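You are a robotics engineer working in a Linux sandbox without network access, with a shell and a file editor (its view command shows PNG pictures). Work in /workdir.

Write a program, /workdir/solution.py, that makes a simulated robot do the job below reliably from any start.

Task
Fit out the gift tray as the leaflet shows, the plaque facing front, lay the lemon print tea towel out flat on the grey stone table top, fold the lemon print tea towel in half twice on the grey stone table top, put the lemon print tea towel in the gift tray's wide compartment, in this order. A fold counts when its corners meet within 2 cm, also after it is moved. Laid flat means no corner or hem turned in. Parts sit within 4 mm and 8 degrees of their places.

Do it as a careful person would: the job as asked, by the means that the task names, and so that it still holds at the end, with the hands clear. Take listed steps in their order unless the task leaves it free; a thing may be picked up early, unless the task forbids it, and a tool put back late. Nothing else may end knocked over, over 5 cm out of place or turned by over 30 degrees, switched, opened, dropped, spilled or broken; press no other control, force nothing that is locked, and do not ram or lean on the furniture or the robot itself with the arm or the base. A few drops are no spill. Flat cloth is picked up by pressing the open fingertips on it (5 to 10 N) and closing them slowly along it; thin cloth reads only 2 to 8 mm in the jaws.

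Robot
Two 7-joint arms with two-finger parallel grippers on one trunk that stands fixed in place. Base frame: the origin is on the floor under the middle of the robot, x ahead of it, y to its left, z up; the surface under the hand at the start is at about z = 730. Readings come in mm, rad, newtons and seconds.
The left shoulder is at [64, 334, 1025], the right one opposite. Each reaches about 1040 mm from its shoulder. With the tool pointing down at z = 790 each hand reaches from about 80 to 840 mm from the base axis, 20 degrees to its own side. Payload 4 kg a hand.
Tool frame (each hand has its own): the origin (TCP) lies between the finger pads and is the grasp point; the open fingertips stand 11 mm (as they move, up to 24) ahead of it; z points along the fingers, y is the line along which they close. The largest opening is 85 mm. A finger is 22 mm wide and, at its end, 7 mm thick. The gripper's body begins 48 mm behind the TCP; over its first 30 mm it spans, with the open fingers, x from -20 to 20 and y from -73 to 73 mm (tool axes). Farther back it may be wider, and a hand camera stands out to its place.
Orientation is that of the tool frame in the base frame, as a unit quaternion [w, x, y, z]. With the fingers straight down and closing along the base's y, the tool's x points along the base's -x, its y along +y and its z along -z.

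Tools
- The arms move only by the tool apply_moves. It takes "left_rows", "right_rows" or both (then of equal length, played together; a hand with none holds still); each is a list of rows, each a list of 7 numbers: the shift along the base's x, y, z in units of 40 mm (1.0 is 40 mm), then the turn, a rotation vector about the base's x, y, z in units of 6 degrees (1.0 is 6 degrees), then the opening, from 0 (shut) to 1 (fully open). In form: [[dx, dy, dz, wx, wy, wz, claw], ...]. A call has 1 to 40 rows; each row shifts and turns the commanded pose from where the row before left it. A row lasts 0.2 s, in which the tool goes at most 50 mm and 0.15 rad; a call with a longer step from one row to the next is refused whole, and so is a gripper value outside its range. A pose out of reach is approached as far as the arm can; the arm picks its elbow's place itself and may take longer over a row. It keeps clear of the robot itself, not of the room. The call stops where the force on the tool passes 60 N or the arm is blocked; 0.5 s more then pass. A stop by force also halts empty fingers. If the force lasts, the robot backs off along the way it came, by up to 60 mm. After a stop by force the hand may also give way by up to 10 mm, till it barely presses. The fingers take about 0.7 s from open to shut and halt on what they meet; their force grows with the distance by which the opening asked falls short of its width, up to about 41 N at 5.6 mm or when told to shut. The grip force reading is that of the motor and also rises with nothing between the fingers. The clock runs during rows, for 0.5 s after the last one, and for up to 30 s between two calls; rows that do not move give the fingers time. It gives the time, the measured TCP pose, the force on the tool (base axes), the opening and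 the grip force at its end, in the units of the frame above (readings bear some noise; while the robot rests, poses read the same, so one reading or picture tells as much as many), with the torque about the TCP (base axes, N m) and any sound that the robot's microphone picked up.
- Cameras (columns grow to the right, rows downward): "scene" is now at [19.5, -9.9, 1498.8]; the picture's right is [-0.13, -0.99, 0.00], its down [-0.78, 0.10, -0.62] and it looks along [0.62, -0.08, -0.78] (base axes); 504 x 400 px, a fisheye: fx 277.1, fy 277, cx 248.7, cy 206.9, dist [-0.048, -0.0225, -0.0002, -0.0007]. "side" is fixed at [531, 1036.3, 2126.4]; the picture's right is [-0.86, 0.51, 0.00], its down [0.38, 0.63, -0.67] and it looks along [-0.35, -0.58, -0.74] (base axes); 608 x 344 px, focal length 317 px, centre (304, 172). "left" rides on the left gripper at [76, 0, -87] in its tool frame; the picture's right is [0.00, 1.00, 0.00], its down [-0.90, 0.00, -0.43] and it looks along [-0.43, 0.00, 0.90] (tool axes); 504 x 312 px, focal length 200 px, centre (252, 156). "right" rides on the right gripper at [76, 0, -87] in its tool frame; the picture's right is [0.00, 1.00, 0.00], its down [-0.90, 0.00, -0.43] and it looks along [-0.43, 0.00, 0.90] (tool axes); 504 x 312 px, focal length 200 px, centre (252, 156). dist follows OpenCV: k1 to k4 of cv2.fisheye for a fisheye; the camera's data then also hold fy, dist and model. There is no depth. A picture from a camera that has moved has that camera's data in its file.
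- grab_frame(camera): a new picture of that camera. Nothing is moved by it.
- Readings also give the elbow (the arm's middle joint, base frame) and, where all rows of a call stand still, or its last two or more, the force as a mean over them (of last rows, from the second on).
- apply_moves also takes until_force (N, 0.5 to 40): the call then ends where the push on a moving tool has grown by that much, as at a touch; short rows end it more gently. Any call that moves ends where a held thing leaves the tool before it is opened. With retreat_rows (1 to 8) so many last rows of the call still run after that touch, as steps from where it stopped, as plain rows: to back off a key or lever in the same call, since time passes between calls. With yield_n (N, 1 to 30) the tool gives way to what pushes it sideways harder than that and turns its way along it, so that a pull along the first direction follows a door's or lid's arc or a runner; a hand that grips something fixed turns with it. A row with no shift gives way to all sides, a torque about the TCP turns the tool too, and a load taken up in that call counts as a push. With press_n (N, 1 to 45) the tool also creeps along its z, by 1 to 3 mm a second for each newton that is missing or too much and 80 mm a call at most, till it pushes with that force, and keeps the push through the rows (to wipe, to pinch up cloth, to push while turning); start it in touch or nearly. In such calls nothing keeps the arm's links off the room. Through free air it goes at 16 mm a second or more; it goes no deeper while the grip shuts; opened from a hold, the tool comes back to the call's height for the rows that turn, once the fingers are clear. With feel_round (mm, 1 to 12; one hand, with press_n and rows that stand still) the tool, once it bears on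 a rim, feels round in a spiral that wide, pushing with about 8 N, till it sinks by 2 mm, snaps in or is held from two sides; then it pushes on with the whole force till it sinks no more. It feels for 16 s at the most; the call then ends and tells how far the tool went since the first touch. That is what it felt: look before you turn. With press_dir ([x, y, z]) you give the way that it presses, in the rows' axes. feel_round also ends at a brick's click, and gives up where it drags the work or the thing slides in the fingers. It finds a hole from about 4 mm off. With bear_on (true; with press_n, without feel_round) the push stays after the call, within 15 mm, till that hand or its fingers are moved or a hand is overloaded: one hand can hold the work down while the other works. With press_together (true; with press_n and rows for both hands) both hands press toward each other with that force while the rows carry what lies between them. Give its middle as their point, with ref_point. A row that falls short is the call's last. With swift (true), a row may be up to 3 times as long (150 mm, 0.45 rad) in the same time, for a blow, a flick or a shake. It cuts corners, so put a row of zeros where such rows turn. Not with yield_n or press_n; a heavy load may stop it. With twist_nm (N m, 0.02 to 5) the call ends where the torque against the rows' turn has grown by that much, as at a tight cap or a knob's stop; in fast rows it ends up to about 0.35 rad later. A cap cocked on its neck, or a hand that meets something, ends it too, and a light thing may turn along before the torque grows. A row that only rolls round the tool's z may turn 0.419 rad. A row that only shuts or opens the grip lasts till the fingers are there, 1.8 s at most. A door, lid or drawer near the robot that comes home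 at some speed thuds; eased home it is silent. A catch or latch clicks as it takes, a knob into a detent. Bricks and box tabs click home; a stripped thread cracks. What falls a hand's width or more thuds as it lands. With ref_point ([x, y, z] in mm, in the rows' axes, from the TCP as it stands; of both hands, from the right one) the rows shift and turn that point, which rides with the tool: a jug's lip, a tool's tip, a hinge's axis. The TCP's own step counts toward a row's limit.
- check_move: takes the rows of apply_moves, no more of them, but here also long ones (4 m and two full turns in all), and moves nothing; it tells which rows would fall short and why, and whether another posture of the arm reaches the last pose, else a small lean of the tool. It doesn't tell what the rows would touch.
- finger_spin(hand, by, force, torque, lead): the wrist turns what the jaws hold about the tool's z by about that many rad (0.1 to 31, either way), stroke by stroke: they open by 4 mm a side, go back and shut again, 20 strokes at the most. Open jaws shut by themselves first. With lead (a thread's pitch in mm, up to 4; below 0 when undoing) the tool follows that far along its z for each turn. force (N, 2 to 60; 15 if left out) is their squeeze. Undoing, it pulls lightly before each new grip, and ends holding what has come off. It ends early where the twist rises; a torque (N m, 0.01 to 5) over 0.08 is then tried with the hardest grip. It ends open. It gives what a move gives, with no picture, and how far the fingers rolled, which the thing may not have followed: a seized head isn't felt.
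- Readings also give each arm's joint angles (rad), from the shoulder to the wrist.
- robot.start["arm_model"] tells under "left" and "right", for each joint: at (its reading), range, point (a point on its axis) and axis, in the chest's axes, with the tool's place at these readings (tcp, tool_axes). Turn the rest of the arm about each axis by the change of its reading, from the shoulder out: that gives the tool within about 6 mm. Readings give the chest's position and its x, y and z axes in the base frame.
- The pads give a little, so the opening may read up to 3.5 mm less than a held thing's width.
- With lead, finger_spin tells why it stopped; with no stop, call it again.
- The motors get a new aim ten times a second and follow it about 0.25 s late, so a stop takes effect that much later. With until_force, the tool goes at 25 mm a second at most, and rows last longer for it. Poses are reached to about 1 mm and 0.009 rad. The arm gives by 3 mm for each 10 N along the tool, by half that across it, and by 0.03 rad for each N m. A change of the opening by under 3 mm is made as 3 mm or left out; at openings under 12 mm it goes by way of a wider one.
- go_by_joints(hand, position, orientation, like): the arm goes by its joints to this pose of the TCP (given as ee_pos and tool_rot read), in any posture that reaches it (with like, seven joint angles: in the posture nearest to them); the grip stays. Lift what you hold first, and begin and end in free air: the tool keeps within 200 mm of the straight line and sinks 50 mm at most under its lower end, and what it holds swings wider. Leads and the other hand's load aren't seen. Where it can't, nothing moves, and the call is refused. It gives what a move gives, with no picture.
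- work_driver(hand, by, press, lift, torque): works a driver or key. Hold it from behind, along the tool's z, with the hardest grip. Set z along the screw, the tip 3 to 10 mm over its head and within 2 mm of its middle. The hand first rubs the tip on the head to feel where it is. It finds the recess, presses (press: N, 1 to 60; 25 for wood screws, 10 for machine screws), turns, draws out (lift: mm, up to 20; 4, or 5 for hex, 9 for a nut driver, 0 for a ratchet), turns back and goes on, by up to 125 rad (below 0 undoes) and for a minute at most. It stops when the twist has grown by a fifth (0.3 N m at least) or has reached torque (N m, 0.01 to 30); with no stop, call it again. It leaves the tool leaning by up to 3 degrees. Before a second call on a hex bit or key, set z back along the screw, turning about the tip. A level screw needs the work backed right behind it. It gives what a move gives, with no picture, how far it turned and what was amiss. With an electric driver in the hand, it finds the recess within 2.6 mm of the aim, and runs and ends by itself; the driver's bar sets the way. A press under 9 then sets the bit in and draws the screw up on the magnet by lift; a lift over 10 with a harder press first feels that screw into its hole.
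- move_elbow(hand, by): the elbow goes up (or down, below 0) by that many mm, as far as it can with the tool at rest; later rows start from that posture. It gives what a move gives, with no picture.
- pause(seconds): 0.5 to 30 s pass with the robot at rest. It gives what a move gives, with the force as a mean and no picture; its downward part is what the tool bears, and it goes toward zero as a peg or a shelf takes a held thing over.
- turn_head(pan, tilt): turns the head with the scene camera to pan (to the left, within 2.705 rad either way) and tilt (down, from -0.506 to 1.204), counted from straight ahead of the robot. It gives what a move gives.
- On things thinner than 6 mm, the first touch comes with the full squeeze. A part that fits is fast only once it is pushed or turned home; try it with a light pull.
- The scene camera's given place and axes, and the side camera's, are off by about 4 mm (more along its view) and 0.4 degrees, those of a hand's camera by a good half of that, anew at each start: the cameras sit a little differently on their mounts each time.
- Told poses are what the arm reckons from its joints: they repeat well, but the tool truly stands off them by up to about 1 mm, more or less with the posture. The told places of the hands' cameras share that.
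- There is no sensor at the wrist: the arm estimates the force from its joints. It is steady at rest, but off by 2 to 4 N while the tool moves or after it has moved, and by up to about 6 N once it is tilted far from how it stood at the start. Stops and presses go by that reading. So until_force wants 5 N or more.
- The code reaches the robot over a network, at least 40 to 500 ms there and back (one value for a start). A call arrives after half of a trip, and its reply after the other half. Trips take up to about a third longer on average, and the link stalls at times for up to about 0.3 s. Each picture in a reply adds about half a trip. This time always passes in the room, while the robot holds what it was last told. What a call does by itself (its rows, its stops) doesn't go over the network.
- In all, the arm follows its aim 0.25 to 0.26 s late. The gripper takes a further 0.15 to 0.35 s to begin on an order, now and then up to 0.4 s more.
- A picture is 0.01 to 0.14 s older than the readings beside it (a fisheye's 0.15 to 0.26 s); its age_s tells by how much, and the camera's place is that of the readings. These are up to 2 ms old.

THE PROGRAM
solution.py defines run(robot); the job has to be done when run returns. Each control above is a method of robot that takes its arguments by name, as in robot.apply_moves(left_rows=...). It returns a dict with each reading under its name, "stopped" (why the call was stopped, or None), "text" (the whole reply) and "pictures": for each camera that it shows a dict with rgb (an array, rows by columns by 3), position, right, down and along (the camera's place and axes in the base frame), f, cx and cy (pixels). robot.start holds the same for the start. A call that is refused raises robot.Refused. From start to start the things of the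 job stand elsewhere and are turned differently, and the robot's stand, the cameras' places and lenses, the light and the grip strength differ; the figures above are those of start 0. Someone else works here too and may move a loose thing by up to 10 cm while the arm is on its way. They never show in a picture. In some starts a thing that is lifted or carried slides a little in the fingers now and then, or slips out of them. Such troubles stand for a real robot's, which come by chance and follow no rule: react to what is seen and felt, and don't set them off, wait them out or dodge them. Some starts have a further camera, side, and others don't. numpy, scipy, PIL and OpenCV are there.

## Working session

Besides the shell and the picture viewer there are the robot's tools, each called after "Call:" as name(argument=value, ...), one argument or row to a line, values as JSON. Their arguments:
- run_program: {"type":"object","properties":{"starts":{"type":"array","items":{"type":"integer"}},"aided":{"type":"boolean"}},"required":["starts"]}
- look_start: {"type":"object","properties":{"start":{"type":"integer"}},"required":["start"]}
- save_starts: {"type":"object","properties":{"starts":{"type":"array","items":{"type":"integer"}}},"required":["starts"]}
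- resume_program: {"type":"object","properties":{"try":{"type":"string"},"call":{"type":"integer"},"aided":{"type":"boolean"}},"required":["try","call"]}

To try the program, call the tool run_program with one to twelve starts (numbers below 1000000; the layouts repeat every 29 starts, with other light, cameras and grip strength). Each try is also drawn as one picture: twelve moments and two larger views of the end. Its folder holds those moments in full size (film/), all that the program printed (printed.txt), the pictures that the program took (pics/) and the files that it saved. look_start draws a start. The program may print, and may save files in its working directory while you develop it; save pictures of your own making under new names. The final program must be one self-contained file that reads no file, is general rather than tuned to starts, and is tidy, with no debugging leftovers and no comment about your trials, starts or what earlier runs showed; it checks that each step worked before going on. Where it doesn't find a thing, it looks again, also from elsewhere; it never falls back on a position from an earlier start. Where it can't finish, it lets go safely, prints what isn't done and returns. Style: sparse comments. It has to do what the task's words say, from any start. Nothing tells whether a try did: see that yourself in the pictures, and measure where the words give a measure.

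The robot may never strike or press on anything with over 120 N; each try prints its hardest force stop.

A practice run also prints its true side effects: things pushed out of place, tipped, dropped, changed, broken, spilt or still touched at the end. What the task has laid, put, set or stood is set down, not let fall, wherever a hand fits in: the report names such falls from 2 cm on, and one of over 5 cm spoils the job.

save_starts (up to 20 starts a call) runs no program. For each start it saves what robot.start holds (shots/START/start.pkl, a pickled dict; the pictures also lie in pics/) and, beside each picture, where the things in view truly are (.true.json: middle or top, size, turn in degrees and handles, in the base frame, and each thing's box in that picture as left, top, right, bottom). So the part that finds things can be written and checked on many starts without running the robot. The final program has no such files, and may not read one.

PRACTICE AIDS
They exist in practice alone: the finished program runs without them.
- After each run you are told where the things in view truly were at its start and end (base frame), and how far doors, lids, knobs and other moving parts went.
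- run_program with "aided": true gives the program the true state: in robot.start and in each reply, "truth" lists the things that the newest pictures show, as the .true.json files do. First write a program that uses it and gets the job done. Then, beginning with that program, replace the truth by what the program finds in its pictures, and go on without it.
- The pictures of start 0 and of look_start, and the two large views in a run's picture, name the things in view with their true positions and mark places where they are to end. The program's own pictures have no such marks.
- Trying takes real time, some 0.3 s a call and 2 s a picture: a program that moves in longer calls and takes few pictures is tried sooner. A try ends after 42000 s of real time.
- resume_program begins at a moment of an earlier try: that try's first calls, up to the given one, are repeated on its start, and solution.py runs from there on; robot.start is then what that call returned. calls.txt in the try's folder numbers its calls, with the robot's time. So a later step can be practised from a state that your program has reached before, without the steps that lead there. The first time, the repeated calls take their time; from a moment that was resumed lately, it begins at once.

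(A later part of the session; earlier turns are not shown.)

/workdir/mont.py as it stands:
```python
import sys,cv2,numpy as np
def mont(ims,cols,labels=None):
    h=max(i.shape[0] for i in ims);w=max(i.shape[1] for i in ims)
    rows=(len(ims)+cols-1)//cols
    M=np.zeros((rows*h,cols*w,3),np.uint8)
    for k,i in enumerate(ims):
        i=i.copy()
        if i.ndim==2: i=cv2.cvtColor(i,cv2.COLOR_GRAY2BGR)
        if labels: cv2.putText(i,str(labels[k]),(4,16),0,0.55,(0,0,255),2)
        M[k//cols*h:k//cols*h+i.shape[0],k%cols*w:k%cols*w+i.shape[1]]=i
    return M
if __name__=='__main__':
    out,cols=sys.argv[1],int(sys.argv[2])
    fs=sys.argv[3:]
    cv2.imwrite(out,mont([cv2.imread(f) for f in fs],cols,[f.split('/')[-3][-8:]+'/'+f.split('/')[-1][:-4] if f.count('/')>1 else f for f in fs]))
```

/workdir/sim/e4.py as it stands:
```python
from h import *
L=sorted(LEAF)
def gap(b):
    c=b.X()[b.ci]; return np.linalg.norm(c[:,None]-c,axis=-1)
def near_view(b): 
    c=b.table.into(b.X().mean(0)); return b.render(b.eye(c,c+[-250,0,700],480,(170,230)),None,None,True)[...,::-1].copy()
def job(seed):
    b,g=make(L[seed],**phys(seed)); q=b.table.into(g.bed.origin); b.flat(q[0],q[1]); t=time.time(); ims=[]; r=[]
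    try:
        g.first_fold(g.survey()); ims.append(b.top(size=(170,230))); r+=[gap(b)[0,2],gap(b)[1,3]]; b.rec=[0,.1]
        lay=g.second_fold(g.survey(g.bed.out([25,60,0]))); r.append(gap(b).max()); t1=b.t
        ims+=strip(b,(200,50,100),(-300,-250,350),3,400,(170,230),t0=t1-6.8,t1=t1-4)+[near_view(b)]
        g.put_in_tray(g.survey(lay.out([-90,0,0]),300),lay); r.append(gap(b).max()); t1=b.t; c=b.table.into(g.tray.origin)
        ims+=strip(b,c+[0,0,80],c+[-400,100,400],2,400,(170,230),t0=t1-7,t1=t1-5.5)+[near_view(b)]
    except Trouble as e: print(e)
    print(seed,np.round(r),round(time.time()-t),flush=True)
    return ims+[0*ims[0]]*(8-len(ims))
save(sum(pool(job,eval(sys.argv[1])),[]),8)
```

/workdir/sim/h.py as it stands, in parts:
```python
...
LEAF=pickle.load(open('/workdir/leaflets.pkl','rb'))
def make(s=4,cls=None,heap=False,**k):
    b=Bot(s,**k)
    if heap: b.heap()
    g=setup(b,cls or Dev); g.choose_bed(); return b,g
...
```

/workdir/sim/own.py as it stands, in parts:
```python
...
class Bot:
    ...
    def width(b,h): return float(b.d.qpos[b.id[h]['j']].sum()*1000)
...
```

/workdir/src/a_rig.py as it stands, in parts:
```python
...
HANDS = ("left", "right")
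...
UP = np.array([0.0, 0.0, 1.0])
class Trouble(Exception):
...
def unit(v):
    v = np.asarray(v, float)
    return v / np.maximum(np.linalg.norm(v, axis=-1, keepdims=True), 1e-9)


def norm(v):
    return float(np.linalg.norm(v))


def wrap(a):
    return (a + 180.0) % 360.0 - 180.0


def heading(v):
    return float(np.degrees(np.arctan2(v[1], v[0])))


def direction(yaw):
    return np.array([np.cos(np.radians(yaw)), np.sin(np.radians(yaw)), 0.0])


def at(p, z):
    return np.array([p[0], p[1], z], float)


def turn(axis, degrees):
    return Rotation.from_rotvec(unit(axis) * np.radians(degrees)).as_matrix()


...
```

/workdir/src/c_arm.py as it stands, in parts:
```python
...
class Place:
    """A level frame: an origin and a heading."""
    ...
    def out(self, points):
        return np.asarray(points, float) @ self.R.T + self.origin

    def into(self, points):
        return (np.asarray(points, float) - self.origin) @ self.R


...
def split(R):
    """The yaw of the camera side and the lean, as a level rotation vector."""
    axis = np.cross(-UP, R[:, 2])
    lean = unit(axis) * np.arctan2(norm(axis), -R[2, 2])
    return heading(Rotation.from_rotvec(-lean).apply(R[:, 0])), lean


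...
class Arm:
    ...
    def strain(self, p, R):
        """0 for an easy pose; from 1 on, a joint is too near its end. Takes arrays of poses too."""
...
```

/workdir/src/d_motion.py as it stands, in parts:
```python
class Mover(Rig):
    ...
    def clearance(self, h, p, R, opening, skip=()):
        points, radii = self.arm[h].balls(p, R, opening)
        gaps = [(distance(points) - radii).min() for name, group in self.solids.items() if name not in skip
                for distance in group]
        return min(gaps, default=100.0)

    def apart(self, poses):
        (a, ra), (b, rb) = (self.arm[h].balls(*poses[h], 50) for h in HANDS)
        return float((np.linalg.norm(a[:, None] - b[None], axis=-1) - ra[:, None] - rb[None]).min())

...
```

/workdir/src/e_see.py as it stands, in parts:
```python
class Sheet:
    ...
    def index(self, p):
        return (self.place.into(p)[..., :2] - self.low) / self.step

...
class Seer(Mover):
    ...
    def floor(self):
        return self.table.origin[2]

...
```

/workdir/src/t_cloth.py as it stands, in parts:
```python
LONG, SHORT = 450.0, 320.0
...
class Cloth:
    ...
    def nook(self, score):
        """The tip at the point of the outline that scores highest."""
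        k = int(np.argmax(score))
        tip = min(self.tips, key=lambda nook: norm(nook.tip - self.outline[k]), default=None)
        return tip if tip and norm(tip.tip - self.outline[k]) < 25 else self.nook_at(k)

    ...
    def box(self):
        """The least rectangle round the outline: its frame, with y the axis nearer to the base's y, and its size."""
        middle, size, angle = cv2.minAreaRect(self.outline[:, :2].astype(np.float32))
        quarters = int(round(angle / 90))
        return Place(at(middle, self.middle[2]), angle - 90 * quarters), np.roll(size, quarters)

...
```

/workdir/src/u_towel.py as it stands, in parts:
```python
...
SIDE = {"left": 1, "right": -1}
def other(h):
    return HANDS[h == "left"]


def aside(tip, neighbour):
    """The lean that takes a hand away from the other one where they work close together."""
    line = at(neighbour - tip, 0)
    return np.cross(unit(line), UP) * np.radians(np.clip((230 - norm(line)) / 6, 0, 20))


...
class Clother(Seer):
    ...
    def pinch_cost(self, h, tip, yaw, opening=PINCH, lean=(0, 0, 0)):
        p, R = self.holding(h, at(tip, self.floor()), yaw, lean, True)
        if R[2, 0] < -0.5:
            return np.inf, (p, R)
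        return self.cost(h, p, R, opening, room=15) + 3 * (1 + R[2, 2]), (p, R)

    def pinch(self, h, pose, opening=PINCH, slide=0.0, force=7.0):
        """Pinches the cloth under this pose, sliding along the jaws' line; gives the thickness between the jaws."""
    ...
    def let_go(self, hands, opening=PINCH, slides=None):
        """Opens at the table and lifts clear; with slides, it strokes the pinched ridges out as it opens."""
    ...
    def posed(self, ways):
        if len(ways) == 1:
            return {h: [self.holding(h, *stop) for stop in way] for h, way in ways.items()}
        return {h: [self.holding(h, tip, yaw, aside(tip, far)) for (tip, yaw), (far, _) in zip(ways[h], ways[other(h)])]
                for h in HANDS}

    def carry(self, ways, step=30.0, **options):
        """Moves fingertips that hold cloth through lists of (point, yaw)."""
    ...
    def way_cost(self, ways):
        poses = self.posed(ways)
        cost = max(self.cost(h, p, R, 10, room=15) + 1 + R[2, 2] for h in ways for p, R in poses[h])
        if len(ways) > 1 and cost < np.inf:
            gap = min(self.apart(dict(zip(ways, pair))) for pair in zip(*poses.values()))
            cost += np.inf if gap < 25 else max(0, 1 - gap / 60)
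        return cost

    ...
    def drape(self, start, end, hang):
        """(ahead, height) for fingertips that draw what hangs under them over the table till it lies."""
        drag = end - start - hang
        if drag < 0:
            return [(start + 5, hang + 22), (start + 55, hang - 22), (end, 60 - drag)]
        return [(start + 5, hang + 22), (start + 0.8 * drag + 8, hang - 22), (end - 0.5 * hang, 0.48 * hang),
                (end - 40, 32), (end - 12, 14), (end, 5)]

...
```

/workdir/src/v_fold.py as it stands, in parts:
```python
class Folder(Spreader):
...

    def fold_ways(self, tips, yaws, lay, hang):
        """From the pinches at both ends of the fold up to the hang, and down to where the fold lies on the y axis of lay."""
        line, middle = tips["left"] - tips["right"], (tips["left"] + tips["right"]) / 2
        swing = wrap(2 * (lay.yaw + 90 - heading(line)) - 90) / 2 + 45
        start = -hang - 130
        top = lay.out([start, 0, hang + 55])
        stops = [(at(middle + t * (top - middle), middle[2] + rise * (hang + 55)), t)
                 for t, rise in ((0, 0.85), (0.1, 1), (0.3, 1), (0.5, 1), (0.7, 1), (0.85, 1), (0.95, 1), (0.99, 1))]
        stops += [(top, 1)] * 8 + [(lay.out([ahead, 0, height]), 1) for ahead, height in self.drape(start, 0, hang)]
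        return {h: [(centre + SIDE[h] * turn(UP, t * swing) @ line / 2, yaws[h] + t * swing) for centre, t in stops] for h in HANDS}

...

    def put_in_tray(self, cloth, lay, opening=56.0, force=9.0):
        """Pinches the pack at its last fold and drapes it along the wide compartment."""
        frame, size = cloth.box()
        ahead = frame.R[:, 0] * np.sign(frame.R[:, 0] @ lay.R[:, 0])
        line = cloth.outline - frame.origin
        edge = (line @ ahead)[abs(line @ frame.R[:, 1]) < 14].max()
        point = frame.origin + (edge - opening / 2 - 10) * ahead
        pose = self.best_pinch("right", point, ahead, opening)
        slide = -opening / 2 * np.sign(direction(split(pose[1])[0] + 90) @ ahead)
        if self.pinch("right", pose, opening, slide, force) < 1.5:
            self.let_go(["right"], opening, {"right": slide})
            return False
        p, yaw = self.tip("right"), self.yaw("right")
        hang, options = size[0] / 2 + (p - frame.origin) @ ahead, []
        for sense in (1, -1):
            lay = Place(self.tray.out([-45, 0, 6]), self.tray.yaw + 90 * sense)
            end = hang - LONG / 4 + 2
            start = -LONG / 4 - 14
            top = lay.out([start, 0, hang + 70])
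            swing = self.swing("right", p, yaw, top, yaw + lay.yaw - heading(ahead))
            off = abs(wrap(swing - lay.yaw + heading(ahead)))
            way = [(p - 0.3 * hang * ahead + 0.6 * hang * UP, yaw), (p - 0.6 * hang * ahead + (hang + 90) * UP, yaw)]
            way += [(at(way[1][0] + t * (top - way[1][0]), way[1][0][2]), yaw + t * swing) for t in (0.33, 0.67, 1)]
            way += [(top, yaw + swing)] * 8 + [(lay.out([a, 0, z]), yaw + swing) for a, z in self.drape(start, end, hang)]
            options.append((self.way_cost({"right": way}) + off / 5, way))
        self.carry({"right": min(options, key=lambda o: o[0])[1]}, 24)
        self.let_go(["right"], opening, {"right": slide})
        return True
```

```bash
cd /workdir/sim && cat > b3.py <<'E'
from h import *
for s in (1,4,17,11):
    b,g=make(s); tips={h:g.bed.out([0,SIDE[h]*210,0]) for h in HANDS}
    print(s,[[round(g.pinch_cost(h,tips[h],g.bed.yaw+90+k,50)[0],1) for k in (0,180)] for h in HANDS])
    for yaw in (60,-120):
      lay=Place(g.bed.out([25,75,0])+55*direction(g.bed.yaw+yaw),g.bed.yaw+yaw)
      for pair in ((180,180),(180,0)):
        P_=g.posed(g.fold_ways(tips,dict(zip(HANDS,g.bed.yaw+90+np.array(pair))),lay,135)); k=[0,3,5,8,17,18,19,21]
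        print('  ',yaw,pair,*[h[0]+str([round(float(g.arm[h].strain(*P_[h][i])),1) for i in k])+str(round(min(g.clearance(h,*p,10) for p in P_[h]))) for h in HANDS],round(min(g.apart(dict(zip(HANDS,q))) for q in zip(*P_.values()))))
E
python b3.py 2>&1 | tail -24
```

```text
1 [[np.float64(0.0), np.float64(0.0)], [np.float64(1.4), np.float64(1.4)]]
   60 (180, 180) l[0.0, 0.0, 0.0, 0.0, 0.0, 0.0, 0.0, 0.0]-16 r[0.0, 0.0, 0.0, 0.0, 0.0, 0.0, 0.0, 0.4]-51 104
   60 (180, 0) l[0.0, 0.0, 0.0, 0.0, 0.0, 0.0, 0.0, 0.0]-16 r[0.0, 0.0, 0.3, 0.6, 0.2, 0.0, 0.0, 0.4]-24 104
   -120 (180, 180) l[0.0, 0.0, 0.0, 0.0, 0.0, 0.0, 0.0, 0.0]49 r[0.0, 0.0, 0.4, 0.5, 0.4, 0.0, 0.0, 0.0]-53 204
   -120 (180, 0) l[0.0, 0.0, 0.0, 0.0, 0.0, 0.0, 0.0, 0.0]49 r[0.0, 0.0, 0.4, 0.5, 0.4, 0.0, 0.0, 0.1]-25 198
4 [[np.float64(0.2), np.float64(0.0)], [np.float64(0.0), np.float64(0.0)]]
   60 (180, 180) l[0.0, 0.1, 0.3, 0.4, 0.0, 0.0, 0.0, 0.0]11 r[0.0, 0.0, 0.0, 0.0, 0.0, 0.0, 0.0, 0.0]-28 -71
   60 (180, 0) l[0.0, 0.1, 0.3, 0.4, 0.0, 0.0, 0.0, 0.0]11 r[0.0, 0.8, 1.4, 1.5, 1.3, 1.0, 0.9, 0.5]9 -71
   -120 (180, 180) l[0.0, 0.0, 0.0, 0.0, 0.0, 0.0, 0.0, 0.0]66 r[0.0, 0.0, 0.0, 0.4, 0.0, 0.0, 0.0, 0.0]-51 9
   -120 (180, 0) l[0.0, 0.0, 0.0, 0.0, 0.0, 0.0, 0.0, 0.0]66 r[0.0, 0.0, 0.2, 0.4, 0.7, 0.9, 1.0, 0.5]-12 16
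17 [[np.float64(0.0), np.float64(0.0)], [np.float64(0.0), np.float64(0.0)]]
   60 (180, 180) l[0.0, 0.0, 0.0, 0.0, 0.0, 0.0, 0.0, 0.0]10 r[0.0, 0.0, 0.0, 0.0, 0.0, 0.0, 0.0, 0.0]-49 -9
   60 (180, 0) l[0.0, 0.0, 0.0, 0.0, 0.0, 0.0, 0.0, 0.0]10 r[0.0, 0.2, 0.9, 1.1, 0.7, 0.4, 0.4, 0.2]-12 -9
   -120 (180, 180) l[0.0, 0.0, 0.0, 0.0, 0.0, 0.0, 0.0, 0.0]66 r[0.0, 0.0, 0.3, 0.2, 0.0, 0.0, 0.0, 0.0]-48 117
   -120 (180, 0) l[0.0, 0.0, 0.0, 0.0, 0.0, 0.0, 0.0, 0.0]66 r[0.0, 0.0, 0.3, 0.2, 0.1, 0.4, 0.4, 0.5]-12 116
11 [[np.float64(0.1), np.float64(0.1)], [np.float64(0.0), np.float64(0.0)]]
   60 (180, 180) l[0.2, 0.3, 0.3, 0.3, 0.2, 0.0, 0.0, 0.0]-1 r[0.0, 0.0, 0.0, 0.0, 0.0, 0.0, 0.0, 0.0]-5 -69
   60 (180, 0) l[0.2, 0.3, 0.3, 0.3, 0.2, 0.0, 0.0, 0.0]-1 r[0.0, 0.8, 1.4, 1.5, 1.3, 1.0, 0.9, 0.5]43 -69
   -120 (180, 180) l[0.2, 0.0, 0.0, 0.0, 0.0, 0.0, 0.0, 0.0]57 r[0.0, 0.0, 0.1, 0.3, 0.0, 0.0, 0.0, 0.0]-4 12
   -120 (180, 0) l[0.2, 0.0, 0.0, 0.0, 0.0, 0.0, 0.0, 0.0]57 r[0.0, 0.0, 0.3, 0.4, 0.7, 0.9, 1.0, 0.3]44 19
```

```bash
cd /workdir && python - <<'E'
s=open('src/v_fold.py').read()
a=s.index("    def fold_ways"); e=s.index("    def put_in_tray")
s=s[:a]+'''    def fold_ways(self, tips, yaws, top, lay, hang):
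        """From the pinches at both ends of the fold up to the hang over top, and down till the fold lies along the y axis of lay."""
        line, middle = tips["left"] - tips["right"], (tips["left"] + tips["right"]) / 2
        first, last = (wrap(2 * (place.yaw - self.bed.yaw)) / 2 + wrap(self.bed.yaw + 90 - heading(line)) for place in (top, lay))
        run = norm(lay.origin - top.origin)
        stops = [(middle + t * (top.origin - middle), rise * (hang + 55), t * first)
                 for t, rise in [(0, 0.85), (0.1, 1), (0.3, 1), (0.5, 1), (0.7, 1), (0.85, 1), (0.95, 1), (0.99, 1)] + [(1, 1)] * 8]
        stops += [(top.origin + ahead / run * (lay.origin - top.origin), height, first + ahead / run * (last - first))
                  for ahead, height in self.drape(0, run, hang)]
        return {h: [(at(centre + SIDE[h] * turn(UP, swing) @ line / 2, self.floor() + height), yaws[h] + swing)
                    for centre, height, swing in stops] for h in HANDS}

    def fold_plan(self, tips, lays, hang, opening):
        best, ridge = (np.inf,), heading(tips["left"] - tips["right"])
        for pair in ((180, 0), (0, 180), (180, 180), (0, 0)):
            yaws = dict(zip(HANDS, ridge + np.array(pair)))
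            pinches = {h: self.pinch_cost(h, tips[h], yaws[h], opening, aside(tips[h], tips[other(h)])) for h in HANDS}
            for rank, (top, lay) in enumerate(lays):
                cost = sum(cost for cost, _ in pinches.values()) + rank / 2
                if cost < best[0]:
                    ways = self.fold_ways(tips, yaws, top, lay, hang - opening / 2)
                    best = min(best, (cost + self.way_cost(ways), pinches, ways, lay), key=lambda plan: plan[0])
        if best[0] == np.inf:
            raise Trouble("the hands do not reach the fold")
        return best

    def fold(self, tips, lays, hang, opening, least, force):
        """Folds along the line between two points; gives the frame of the new fold, or None if a pinch misses."""
        _, pinches, ways, lay = self.fold_plan(tips, lays, hang, opening)
        for h in HANDS[::-1]:
            if self.pinch(h, pinches[h][1], opening, force=force) < least:
                self.let_go([o for o in HANDS if self.width(o) < 20], opening, dict.fromkeys(HANDS, 0))
                return None
        self.carry(ways, 24)
        self.let_go(HANDS, 26)
        return lay

    def first_lays(self):
        top = Place(self.bed.out([self.run_out - 10, 0, 0]), self.bed.yaw)
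        return [(top, Place(self.bed.out([40 - self.run_out + 210 * np.sin(np.radians(a)), a, 0]), self.bed.yaw + 180 - a))
                for a in (28, 22, 15)]

    def second_lays(self):
        return [tuple(Place(self.bed.out([sense * u, v, 0]), self.bed.yaw + 90 - 90 * sense) for u in (15 - self.run_out, 120))
                for v in (110, 60) for sense in (-1, 1)]

    def first_fold(self, cloth, opening=50.0):
        """Lengthwise; the strip is laid down at a slant, so that both hands reach its middle."""
        corners = sorted((nook.tip for nook in cloth.corners), key=lambda tip: -self.bed.into(tip)[1])
        ends, middle = [np.mean(corners[:2], 0), np.mean(corners[2:], 0)], np.mean(corners, 0)
        tips = {h: end + 15 * unit(middle - end) for h, end in zip(HANDS, ends)}
        return self.fold(tips, self.first_lays(), SHORT / 2, opening, 1.5, 7)

    def second_fold(self, cloth, opening=60.0, force=9.0):
        frame, size = cloth.box()
        across = frame.R[:, np.argmin(size)]
        across = across * np.sign(across @ (self.bed.R @ [-1, 1, 0]))
        tips = {h: frame.origin + SIDE[h] * (size.min() / 2 - 16) * across for h in HANDS}
        return self.fold(tips, self.second_lays(), LONG / 2, opening, 1.5, force)

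'''+s[e:]
open('src/v_fold.py','w').write(s)
E
cd sim; cat > b2.py <<'E'
from h import *
for s in sorted(LEAF):
    b,g=make(s); out=[]
    try:
        tips={h:g.bed.out([0,SIDE[h]*210,0]) for h in HANDS}; c,p,w,lay=g.fold_plan(tips,g.first_lays(),160,50); out+=[round(c,1),round(wrap(lay.yaw-g.bed.yaw-180))]
        tips={h:lay.out([-55+SIDE[h]*64,0,0]) for h in HANDS}; c,p,w,lay=g.fold_plan(tips,g.second_lays(),225,60); out+=[round(c,1)]+[round(np.degrees(norm(split(p[h][1][1])[1]))) for h in HANDS]
    except Trouble: out.append('X')
    print(s,*out,end=' | ')
E
python b2.py 2>&1 | tail -24; sed -i 's/g.second_fold(g.survey(g.bed.out(\[25,60,0\])))/g.second_fold(g.survey())/' e4.py
export OMP_NUM_THREADS=1 OPENBLAS_NUM_THREADS=1; time timeout 540 python -u e4.py 'range(4)' 2>&1 | tail -12
```

```text
0 X | 1 X | 3 X | 4 X | 6 X | 7 0.2 -28 0.9 17 17 | 8 X | 10 0.2 -28 0.5 17 17 | 11 0.4 -28 X | 12 X | 13 0.1 -28 0.6 17 17 | 14 2.0 -28 0.8 17 17 | 15 X | 16 0.9 -28 0.8 17 17 | 17 X | 18 X | 19 X | 21 0.7 -28 0.5 17 17 | 22 0.3 -28 X | 24 X | 26 X | 27 0.2 -28 0.5 17 17 |   File "/workdir/sim/e4.py", line 18, in <module>
    save(sum(pool(job,eval(sys.argv[1])),[]),8)
             ~~~~^^^^^^^^^^^^^^^^^^^^^^^
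  File "/workdir/sim/h.py", line 16, in pool
    with mp.get_context('fork').Pool(2) as p: return p.map(f,jobs,1)
                                                     ~~~~~^^^^^^^^^^
    return self._map_async(func, iterable, mapstar, chunksize).get()
           ~~~~~~~~~~~~~~~~~~~~~~~~~~~~~~~~~~~~~~~~~~~~~~~~~~~~~~~^^
    raise self._value
IndexError: list index out of range
real	0m2.632s
user	0m4.350s
sys	0m0.299s
```

```bash
cd /workdir && ls && wc -l src/*.py sim/*.py *.py && cat src/a_rig.py src/b_cam.py src/c_arm.py
```

```text
base0.py
cm.py
dev.py
exp_head.py
fake.py
iktest.py
leaflets.pkl
lg.py
lg2.py
lib.py
mont.py
old
out.txt
pics
runs
shots
show.py
sim
solution.py
src
start0
summ.py
summ.txt
t1.py
t2.py
truth.py
v
x1.py
   144 src/a_rig.py
    35 src/b_cam.py
   134 src/c_arm.py
    96 src/d_motion.py
   143 src/e_see.py
   155 src/t_cloth.py
   358 src/u_towel.py
   100 src/v_fold.py
     8 sim/a1.py
    10 sim/a2.py
     9 sim/a3.py
     8 sim/a4.py
    10 sim/a5.py
     3 sim/b1.py
     8 sim/b2.py
     9 sim/b3.py
    12 sim/e1.py
    23 sim/e2.py
    14 sim/e3.py
    18 sim/e4.py
    28 sim/h.py
   219 sim/own.py
    14 sim/sp.py
    10 sim/vi.py
    29 base0.py
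    11 cm.py
    41 dev.py
    78 exp_head.py
    52 fake.py
    34 iktest.py
     8 lg.py
    11 lg2.py
    15 lib.py
    15 mont.py
     7 show.py
  1172 solution.py
     9 summ.py
    13 t1.py
    35 t2.py
     7 truth.py
    18 x1.py
  3123 total
import numpy as np
import cv2
from scipy import ndimage
from scipy.optimize import least_squares, minimize
from scipy.spatial.transform import Rotation

HANDS = ("left", "right")
JAW = 85.0
CAMERA_AT = np.array([76.0, 0.0, -87.0])
UP = np.array([0.0, 0.0, 1.0])


class Trouble(Exception):
    pass


class Slipped(Trouble):
    pass


def unit(v):
    v = np.asarray(v, float)
    return v / np.maximum(np.linalg.norm(v, axis=-1, keepdims=True), 1e-9)


def norm(v):
    return float(np.linalg.norm(v))


def wrap(a):
    return (a + 180.0) % 360.0 - 180.0


def heading(v):
    return float(np.degrees(np.arctan2(v[1], v[0])))


def direction(yaw):
    return np.array([np.cos(np.radians(yaw)), np.sin(np.radians(yaw)), 0.0])


def at(p, z):
    return np.array([p[0], p[1], z], float)


def turn(axis, degrees):
    return Rotation.from_rotvec(unit(axis) * np.radians(degrees)).as_matrix()


def rotvec(R):
    return Rotation.from_matrix(R).as_rotvec()


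def tool(yaw, pitch=0.0, roll=0.0):
    """Fingers down, camera side toward yaw; pitch swings the fingertips toward the camera side."""
    down = np.diag([1.0, -1.0, -1.0])
    return turn(UP, yaw) @ turn([0, 1, 0], -pitch) @ turn([1, 0, 0], roll) @ down


class Rig:
    """The robot, with its newest readings and the poses that were last commanded."""

    def __init__(self, robot):
        self.robot = robot
        self.now = dict(robot.start)
        self.aim = {h: self.pose(h) for h in HANDS}
        self.claw = {h: float(np.clip(self.width(h) / JAW, 0, 1)) for h in HANDS}

    def call(self, name, **args):
        reply = getattr(self.robot, name)(**args)
        self.now.update(reply)
        self.reply = reply
        return reply

    def pos(self, h):
        return np.array(self.now[h + "_ee_pos"], float)

    def rot(self, h):
        w, x, y, z = self.now[h + "_tool_rot"]
        return Rotation.from_quat([x, y, z, w]).as_matrix()

    def pose(self, h):
        return self.pos(h), self.rot(h)

    def width(self, h):
        return float(self.now[h + "_gripper_width"])

    def force(self, h):
        return np.array(self.now[h + "_contact_force"], float)

    def joints(self, h):
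        return np.array(self.now[h + "_joint angles"], float)

    def play(self, tracks, **options):
        """Plays equally long lists of (position, rotation, claw), one entry a row."""
        n = len(next(iter(tracks.values())))
        for i in range(0, n, 40):
            rows = {}
            for h, track in tracks.items():
                p0, R0 = self.aim[h]
                rows[h + "_rows"] = []
                for p, R, claw in track[i:i + 40]:
                    row = [*((p - p0) / 40), *(np.degrees(rotvec(R @ R0.T)) / 6), np.clip(claw, 0, 1)]
                    rows[h + "_rows"].append([round(float(v), 5) for v in row])
                    p0, R0 = p, R
                self.aim[h], self.claw[h] = (p0, R0), claw
            reply = self.call("apply_moves", **rows, **options)
            stopped = reply["stopped"] or ("out of reach" if "out of reach" in reply["text"] else None)
            if stopped or "press_n" in options or "yield_n" in options:
                for h in tracks:
                    self.aim[h] = self.pose(h)
            if stopped:
                return stopped
        return None

    def move(self, goals, step=45.0, swing=8.0, **options):
        """Moves one or both hands through equally many waypoints (position, rotation[, claw])."""
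        tracks = {h: [] for h in goals}
        last = {h: (*self.aim[h], self.claw[h]) for h in goals}
        for k in range(len(next(iter(goals.values())))):
            legs, n = {}, 1
            for h, way in goals.items():
                p0, R0, c0 = last[h]
                p = p0 if way[k][0] is None else np.asarray(way[k][0], float)
                R = R0 if way[k][1] is None else way[k][1]
                c = way[k][2] if len(way[k]) > 2 else c0
                w = rotvec(R @ R0.T)
                n = max(n, int(np.ceil(norm(p - p0) / step)), int(np.ceil(np.degrees(norm(w)) / swing)))
                legs[h], last[h] = (p0, R0, p, w, c), (p, R, c)
            for h, (p0, R0, p, w, c) in legs.items():
                for t in np.arange(1, n + 1) / n:
                    tracks[h].append((p0 + t * (p - p0), Rotation.from_rotvec(t * w).as_matrix() @ R0, c))
        return self.play(tracks, **options)

    def go(self, h, p=None, R=None, claw=None, **options):
        return self.move({h: [(p, R, self.claw[h] if claw is None else claw)]}, **options)

    def grip(self, hands, opening, rows=1, **options):
        hands = [hands] if isinstance(hands, str) else hands
        return self.play({h: [(*self.aim[h], c) for c in np.linspace(self.claw[h], opening / JAW, rows + 1)[1:]]
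                          for h in hands}, **options)

    def frame(self, camera):
        return self.call("grab_frame", camera=camera)["pictures"][camera]


def project(pic, points):
    """Pixels of base-frame points; far outside the picture for those behind the camera."""
    d = np.asarray(points, float) - pic["position"]
    x, y, z = d @ pic["right"], d @ pic["down"], d @ pic["along"]
    if pic.get("model") == "fisheye":
        r = np.hypot(x, y) + 1e-9
        t = np.arctan2(r, z)
        k = pic["dist"]
        s = t * (1 + k[0] * t ** 2 + k[1] * t ** 4 + k[2] * t ** 6 + k[3] * t ** 8) / r
        seen = t < 1.05
    else:
        s = 1 / np.maximum(z, 1e-3)
        seen = z > 5
    uv = np.stack([pic["cx"] + pic["f"] * s * x, pic["cy"] + pic.get("fy", pic["f"]) * s * y], -1) - 0.5
    return np.where(seen[..., None], uv, -1e4)


def rays(pic, uv):
    uv = np.asarray(uv, float) + 0.5
    x, y = (uv[..., 0] - pic["cx"]) / pic["f"], (uv[..., 1] - pic["cy"]) / pic.get("fy", pic["f"])
    if pic.get("model") == "fisheye":
        r = np.hypot(x, y) + 1e-9
        k, t = pic["dist"], r
        for _ in range(12):
            t = np.minimum(r / (1 + k[0] * t ** 2 + k[1] * t ** 4 + k[2] * t ** 6 + k[3] * t ** 8), 1.4)
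        x, y = x * np.tan(t) / r, y * np.tan(t) / r
    return x[..., None] * pic["right"] + y[..., None] * pic["down"] + pic["along"]


def on_level(pic, uv, z):
    """Where the rays through these pixels meet the level z."""
    d = rays(pic, uv)
    return pic["position"] + d * ((z - pic["position"][2]) / np.minimum(d[..., 2], -1e-3))[..., None]


UPPER_ARM, FOREARM, HAND_LENGTH = 421.0, 314.0, 310.0


class Place:
    """A level frame: an origin and a heading."""

    def __init__(self, origin, yaw):
        self.origin, self.yaw = np.array(origin, float), float(wrap(yaw))
        self.R = turn(UP, self.yaw)

    def out(self, points):
        return np.asarray(points, float) @ self.R.T + self.origin

    def into(self, points):
        return (np.asarray(points, float) - self.origin) @ self.R


def box(place, low, high):
    """Signed distance to a box given in a frame."""
    middle, half = (np.add(low, high)) / 2, (np.subtract(high, low)) / 2

    def distance(points):
        d = np.abs(place.into(points) - middle) - half
        return np.linalg.norm(np.maximum(d, 0), axis=-1) + np.minimum(d.max(-1), 0)
    return distance


def post(foot, radius, height):
    """Signed distance to an upright cylinder."""
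    def distance(points):
        d = points - foot
        d = np.stack([np.hypot(d[..., 0], d[..., 1]) - radius, d[..., 2] - height], -1)
        return np.linalg.norm(np.maximum(d, 0), axis=-1) + np.minimum(d.max(-1), 0)
    return distance


def spheres(middles, radii):
    """Signed distance to a set of spheres."""
    return lambda points: (np.linalg.norm(points[..., None, :] - middles, axis=-1) - radii).min(-1)


def tip_ahead(opening):
    return 11 + 13.5 * np.sqrt(max(1 - (opening / JAW) ** 2.2, 0))


def hand_balls(opening):
    """Spheres (x, y, z, radius) that cover a hand, in its tool frame."""
    w, tip = opening / 2, tip_ahead(opening)
    half = [(x, w + 3.5, tip - z, 3.5) for x in (-7.5, 0, 7.5) for z in (3.5, 11, 19)]
    half += [(x, w + 7, tip - 30, 7) for x in (-6, 6)] + [(x, w + 10, tip - 45, 12) for x in (-7, 7)]
    knuckle = 52 + opening * 0.11
    half += [(x, (w + 10 + knuckle) / 2, tip - 60, 12) for x in (-8, 8)]
    half += [(x, y, z, 12) for x in (-8, 8) for y in (knuckle, 30) for z in (-60, -78)] + [(58, 26, -160, 20)]
    balls = half + [(x, -y, z, r) for x, y, z, r in half]
    balls += [(0, 0, -66, 18), (0, 0, -105, 39), (0, 0, -135, 40), (78, 0, -100, 22), (55, 0, -115, 18)]
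    return np.array(balls + [(0, 0, z, 48) for z in (-170, -205, -240, -275, -310)])


def split(R):
    """The yaw of the camera side and the lean, as a level rotation vector."""
    axis = np.cross(-UP, R[:, 2])
    lean = unit(axis) * np.arctan2(norm(axis), -R[2, 2])
    return heading(Rotation.from_rotvec(-lean).apply(R[:, 0])), lean


def joined(yaw, lean):
    return Rotation.from_rotvec(lean).as_matrix() @ tool(yaw)


class Arm:
    """What one arm can reach with its elbow up."""

    def __init__(self, hand, start):
        points = np.array(start["arm_model"][hand]["point"]) + start["chest position"]
        self.hand, self.shoulder = hand, at(points[0], points[1][2])

    def azimuth(self, p):
        return heading(p - self.shoulder)

    def elbow(self, wrist):
        line = wrist - self.shoulder
        d = np.clip(np.linalg.norm(line, axis=-1, keepdims=True), 120, UPPER_ARM + FOREARM - 0.1)
        along = (d * d + UPPER_ARM ** 2 - FOREARM ** 2) / (2 * d)
        line = unit(line)
        return self.shoulder + along * line + np.sqrt(UPPER_ARM ** 2 - along ** 2) * unit(UP - line * line[..., 2:])

    def strain(self, p, R):
        """0 for an easy pose; from 1 on, a joint is too near its end. Takes arrays of poses too."""
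        angle = lambda a, b: np.degrees(np.arccos(np.clip((a * b).sum(-1), -1, 1)))
        wrist = p - HAND_LENGTH * R[..., 2]
        out = wrist - self.shoulder
        fore, side = unit(wrist - self.elbow(wrist)), unit(np.cross(UP, out))
        hinge = unit(np.cross(fore, R[..., 2]) + 0.1 * side)
        hinge = hinge * np.where((hinge * side).sum(-1, keepdims=True) > 0, 1, -1)
        d, radius = np.linalg.norm(out, axis=-1), np.linalg.norm(out[..., :2], axis=-1)
        return np.max([0 * d, (d - 685) / 35, (315 - d) / 45, (220 - radius) / 70, (angle(fore, R[..., 2]) - 95) / 14,
                       (angle(-hinge, R[..., 1]) - 135) / 28, (angle(hinge, side) - 55) / 35], axis=0)

    def balls(self, p, R, opening):
        hand = hand_balls(opening)
        wrist = p - HAND_LENGTH * R[:, 2]
        elbow = self.elbow(wrist)
        links = np.vstack([np.linspace(wrist, elbow, 6)[1:], np.linspace(elbow, self.shoulder, 7)[1:]])
        return np.vstack([hand[:, :3] @ R.T + p, links]), np.r_[hand[:, 3], np.full(len(links), 55.0)]

    def eased(self, point, R, ahead=0.0, axis=None, most=76):
        """The pose that puts a point this far ahead of the TCP in its place, leant from R no more than is needed."""
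        axis = direction(self.azimuth(point) - 90) if axis is None else axis
        leans = np.arange(-most, most + 1, 2.0)
        Rs = Rotation.from_rotvec(np.radians(leans)[:, None] * axis).as_matrix() @ R
        ps = point - ahead * Rs[..., 2]
        k = np.argmin(np.maximum(self.strain(ps, Rs), 0.5) + np.abs(leans) / 2000)
        return ps[k], Rs[k]

    def between(self, a, b):
        """Poses from a to b that keep the wrist off the shoulder and the last joint off its end."""
        ends = []
        for p, R in (a, b):
            yaw, lean = split(R)
            wrist = p - HAND_LENGTH * R[:, 2]
            ends.append(np.r_[wrist[:2], p[2], lean, wrap(yaw - self.azimuth(wrist))])
        least = min(330, *(norm(e[:2] - self.shoulder[:2]) for e in ends))
        n = int(max(norm(ends[1][:3] - ends[0][:3]) / 60, abs(ends[1][6] - ends[0][6]) / 30,
                    norm(ends[1][3:6] - ends[0][3:6]) / 0.3)) + 1
        poses = []
        for t in np.arange(1, n) / n:
            e = ends[0] + t * (ends[1] - ends[0])
            out = at(e[:2] - self.shoulder[:2], 0)
            wrist = self.shoulder + unit(out) * max(norm(out), least + (330 - least) * np.sin(np.pi * t))
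            R = joined(e[6] + heading(out), e[3:6])
            poses.append((at(wrist + HAND_LENGTH * R[:, 2], e[2]), R))
        return poses + [b]
```

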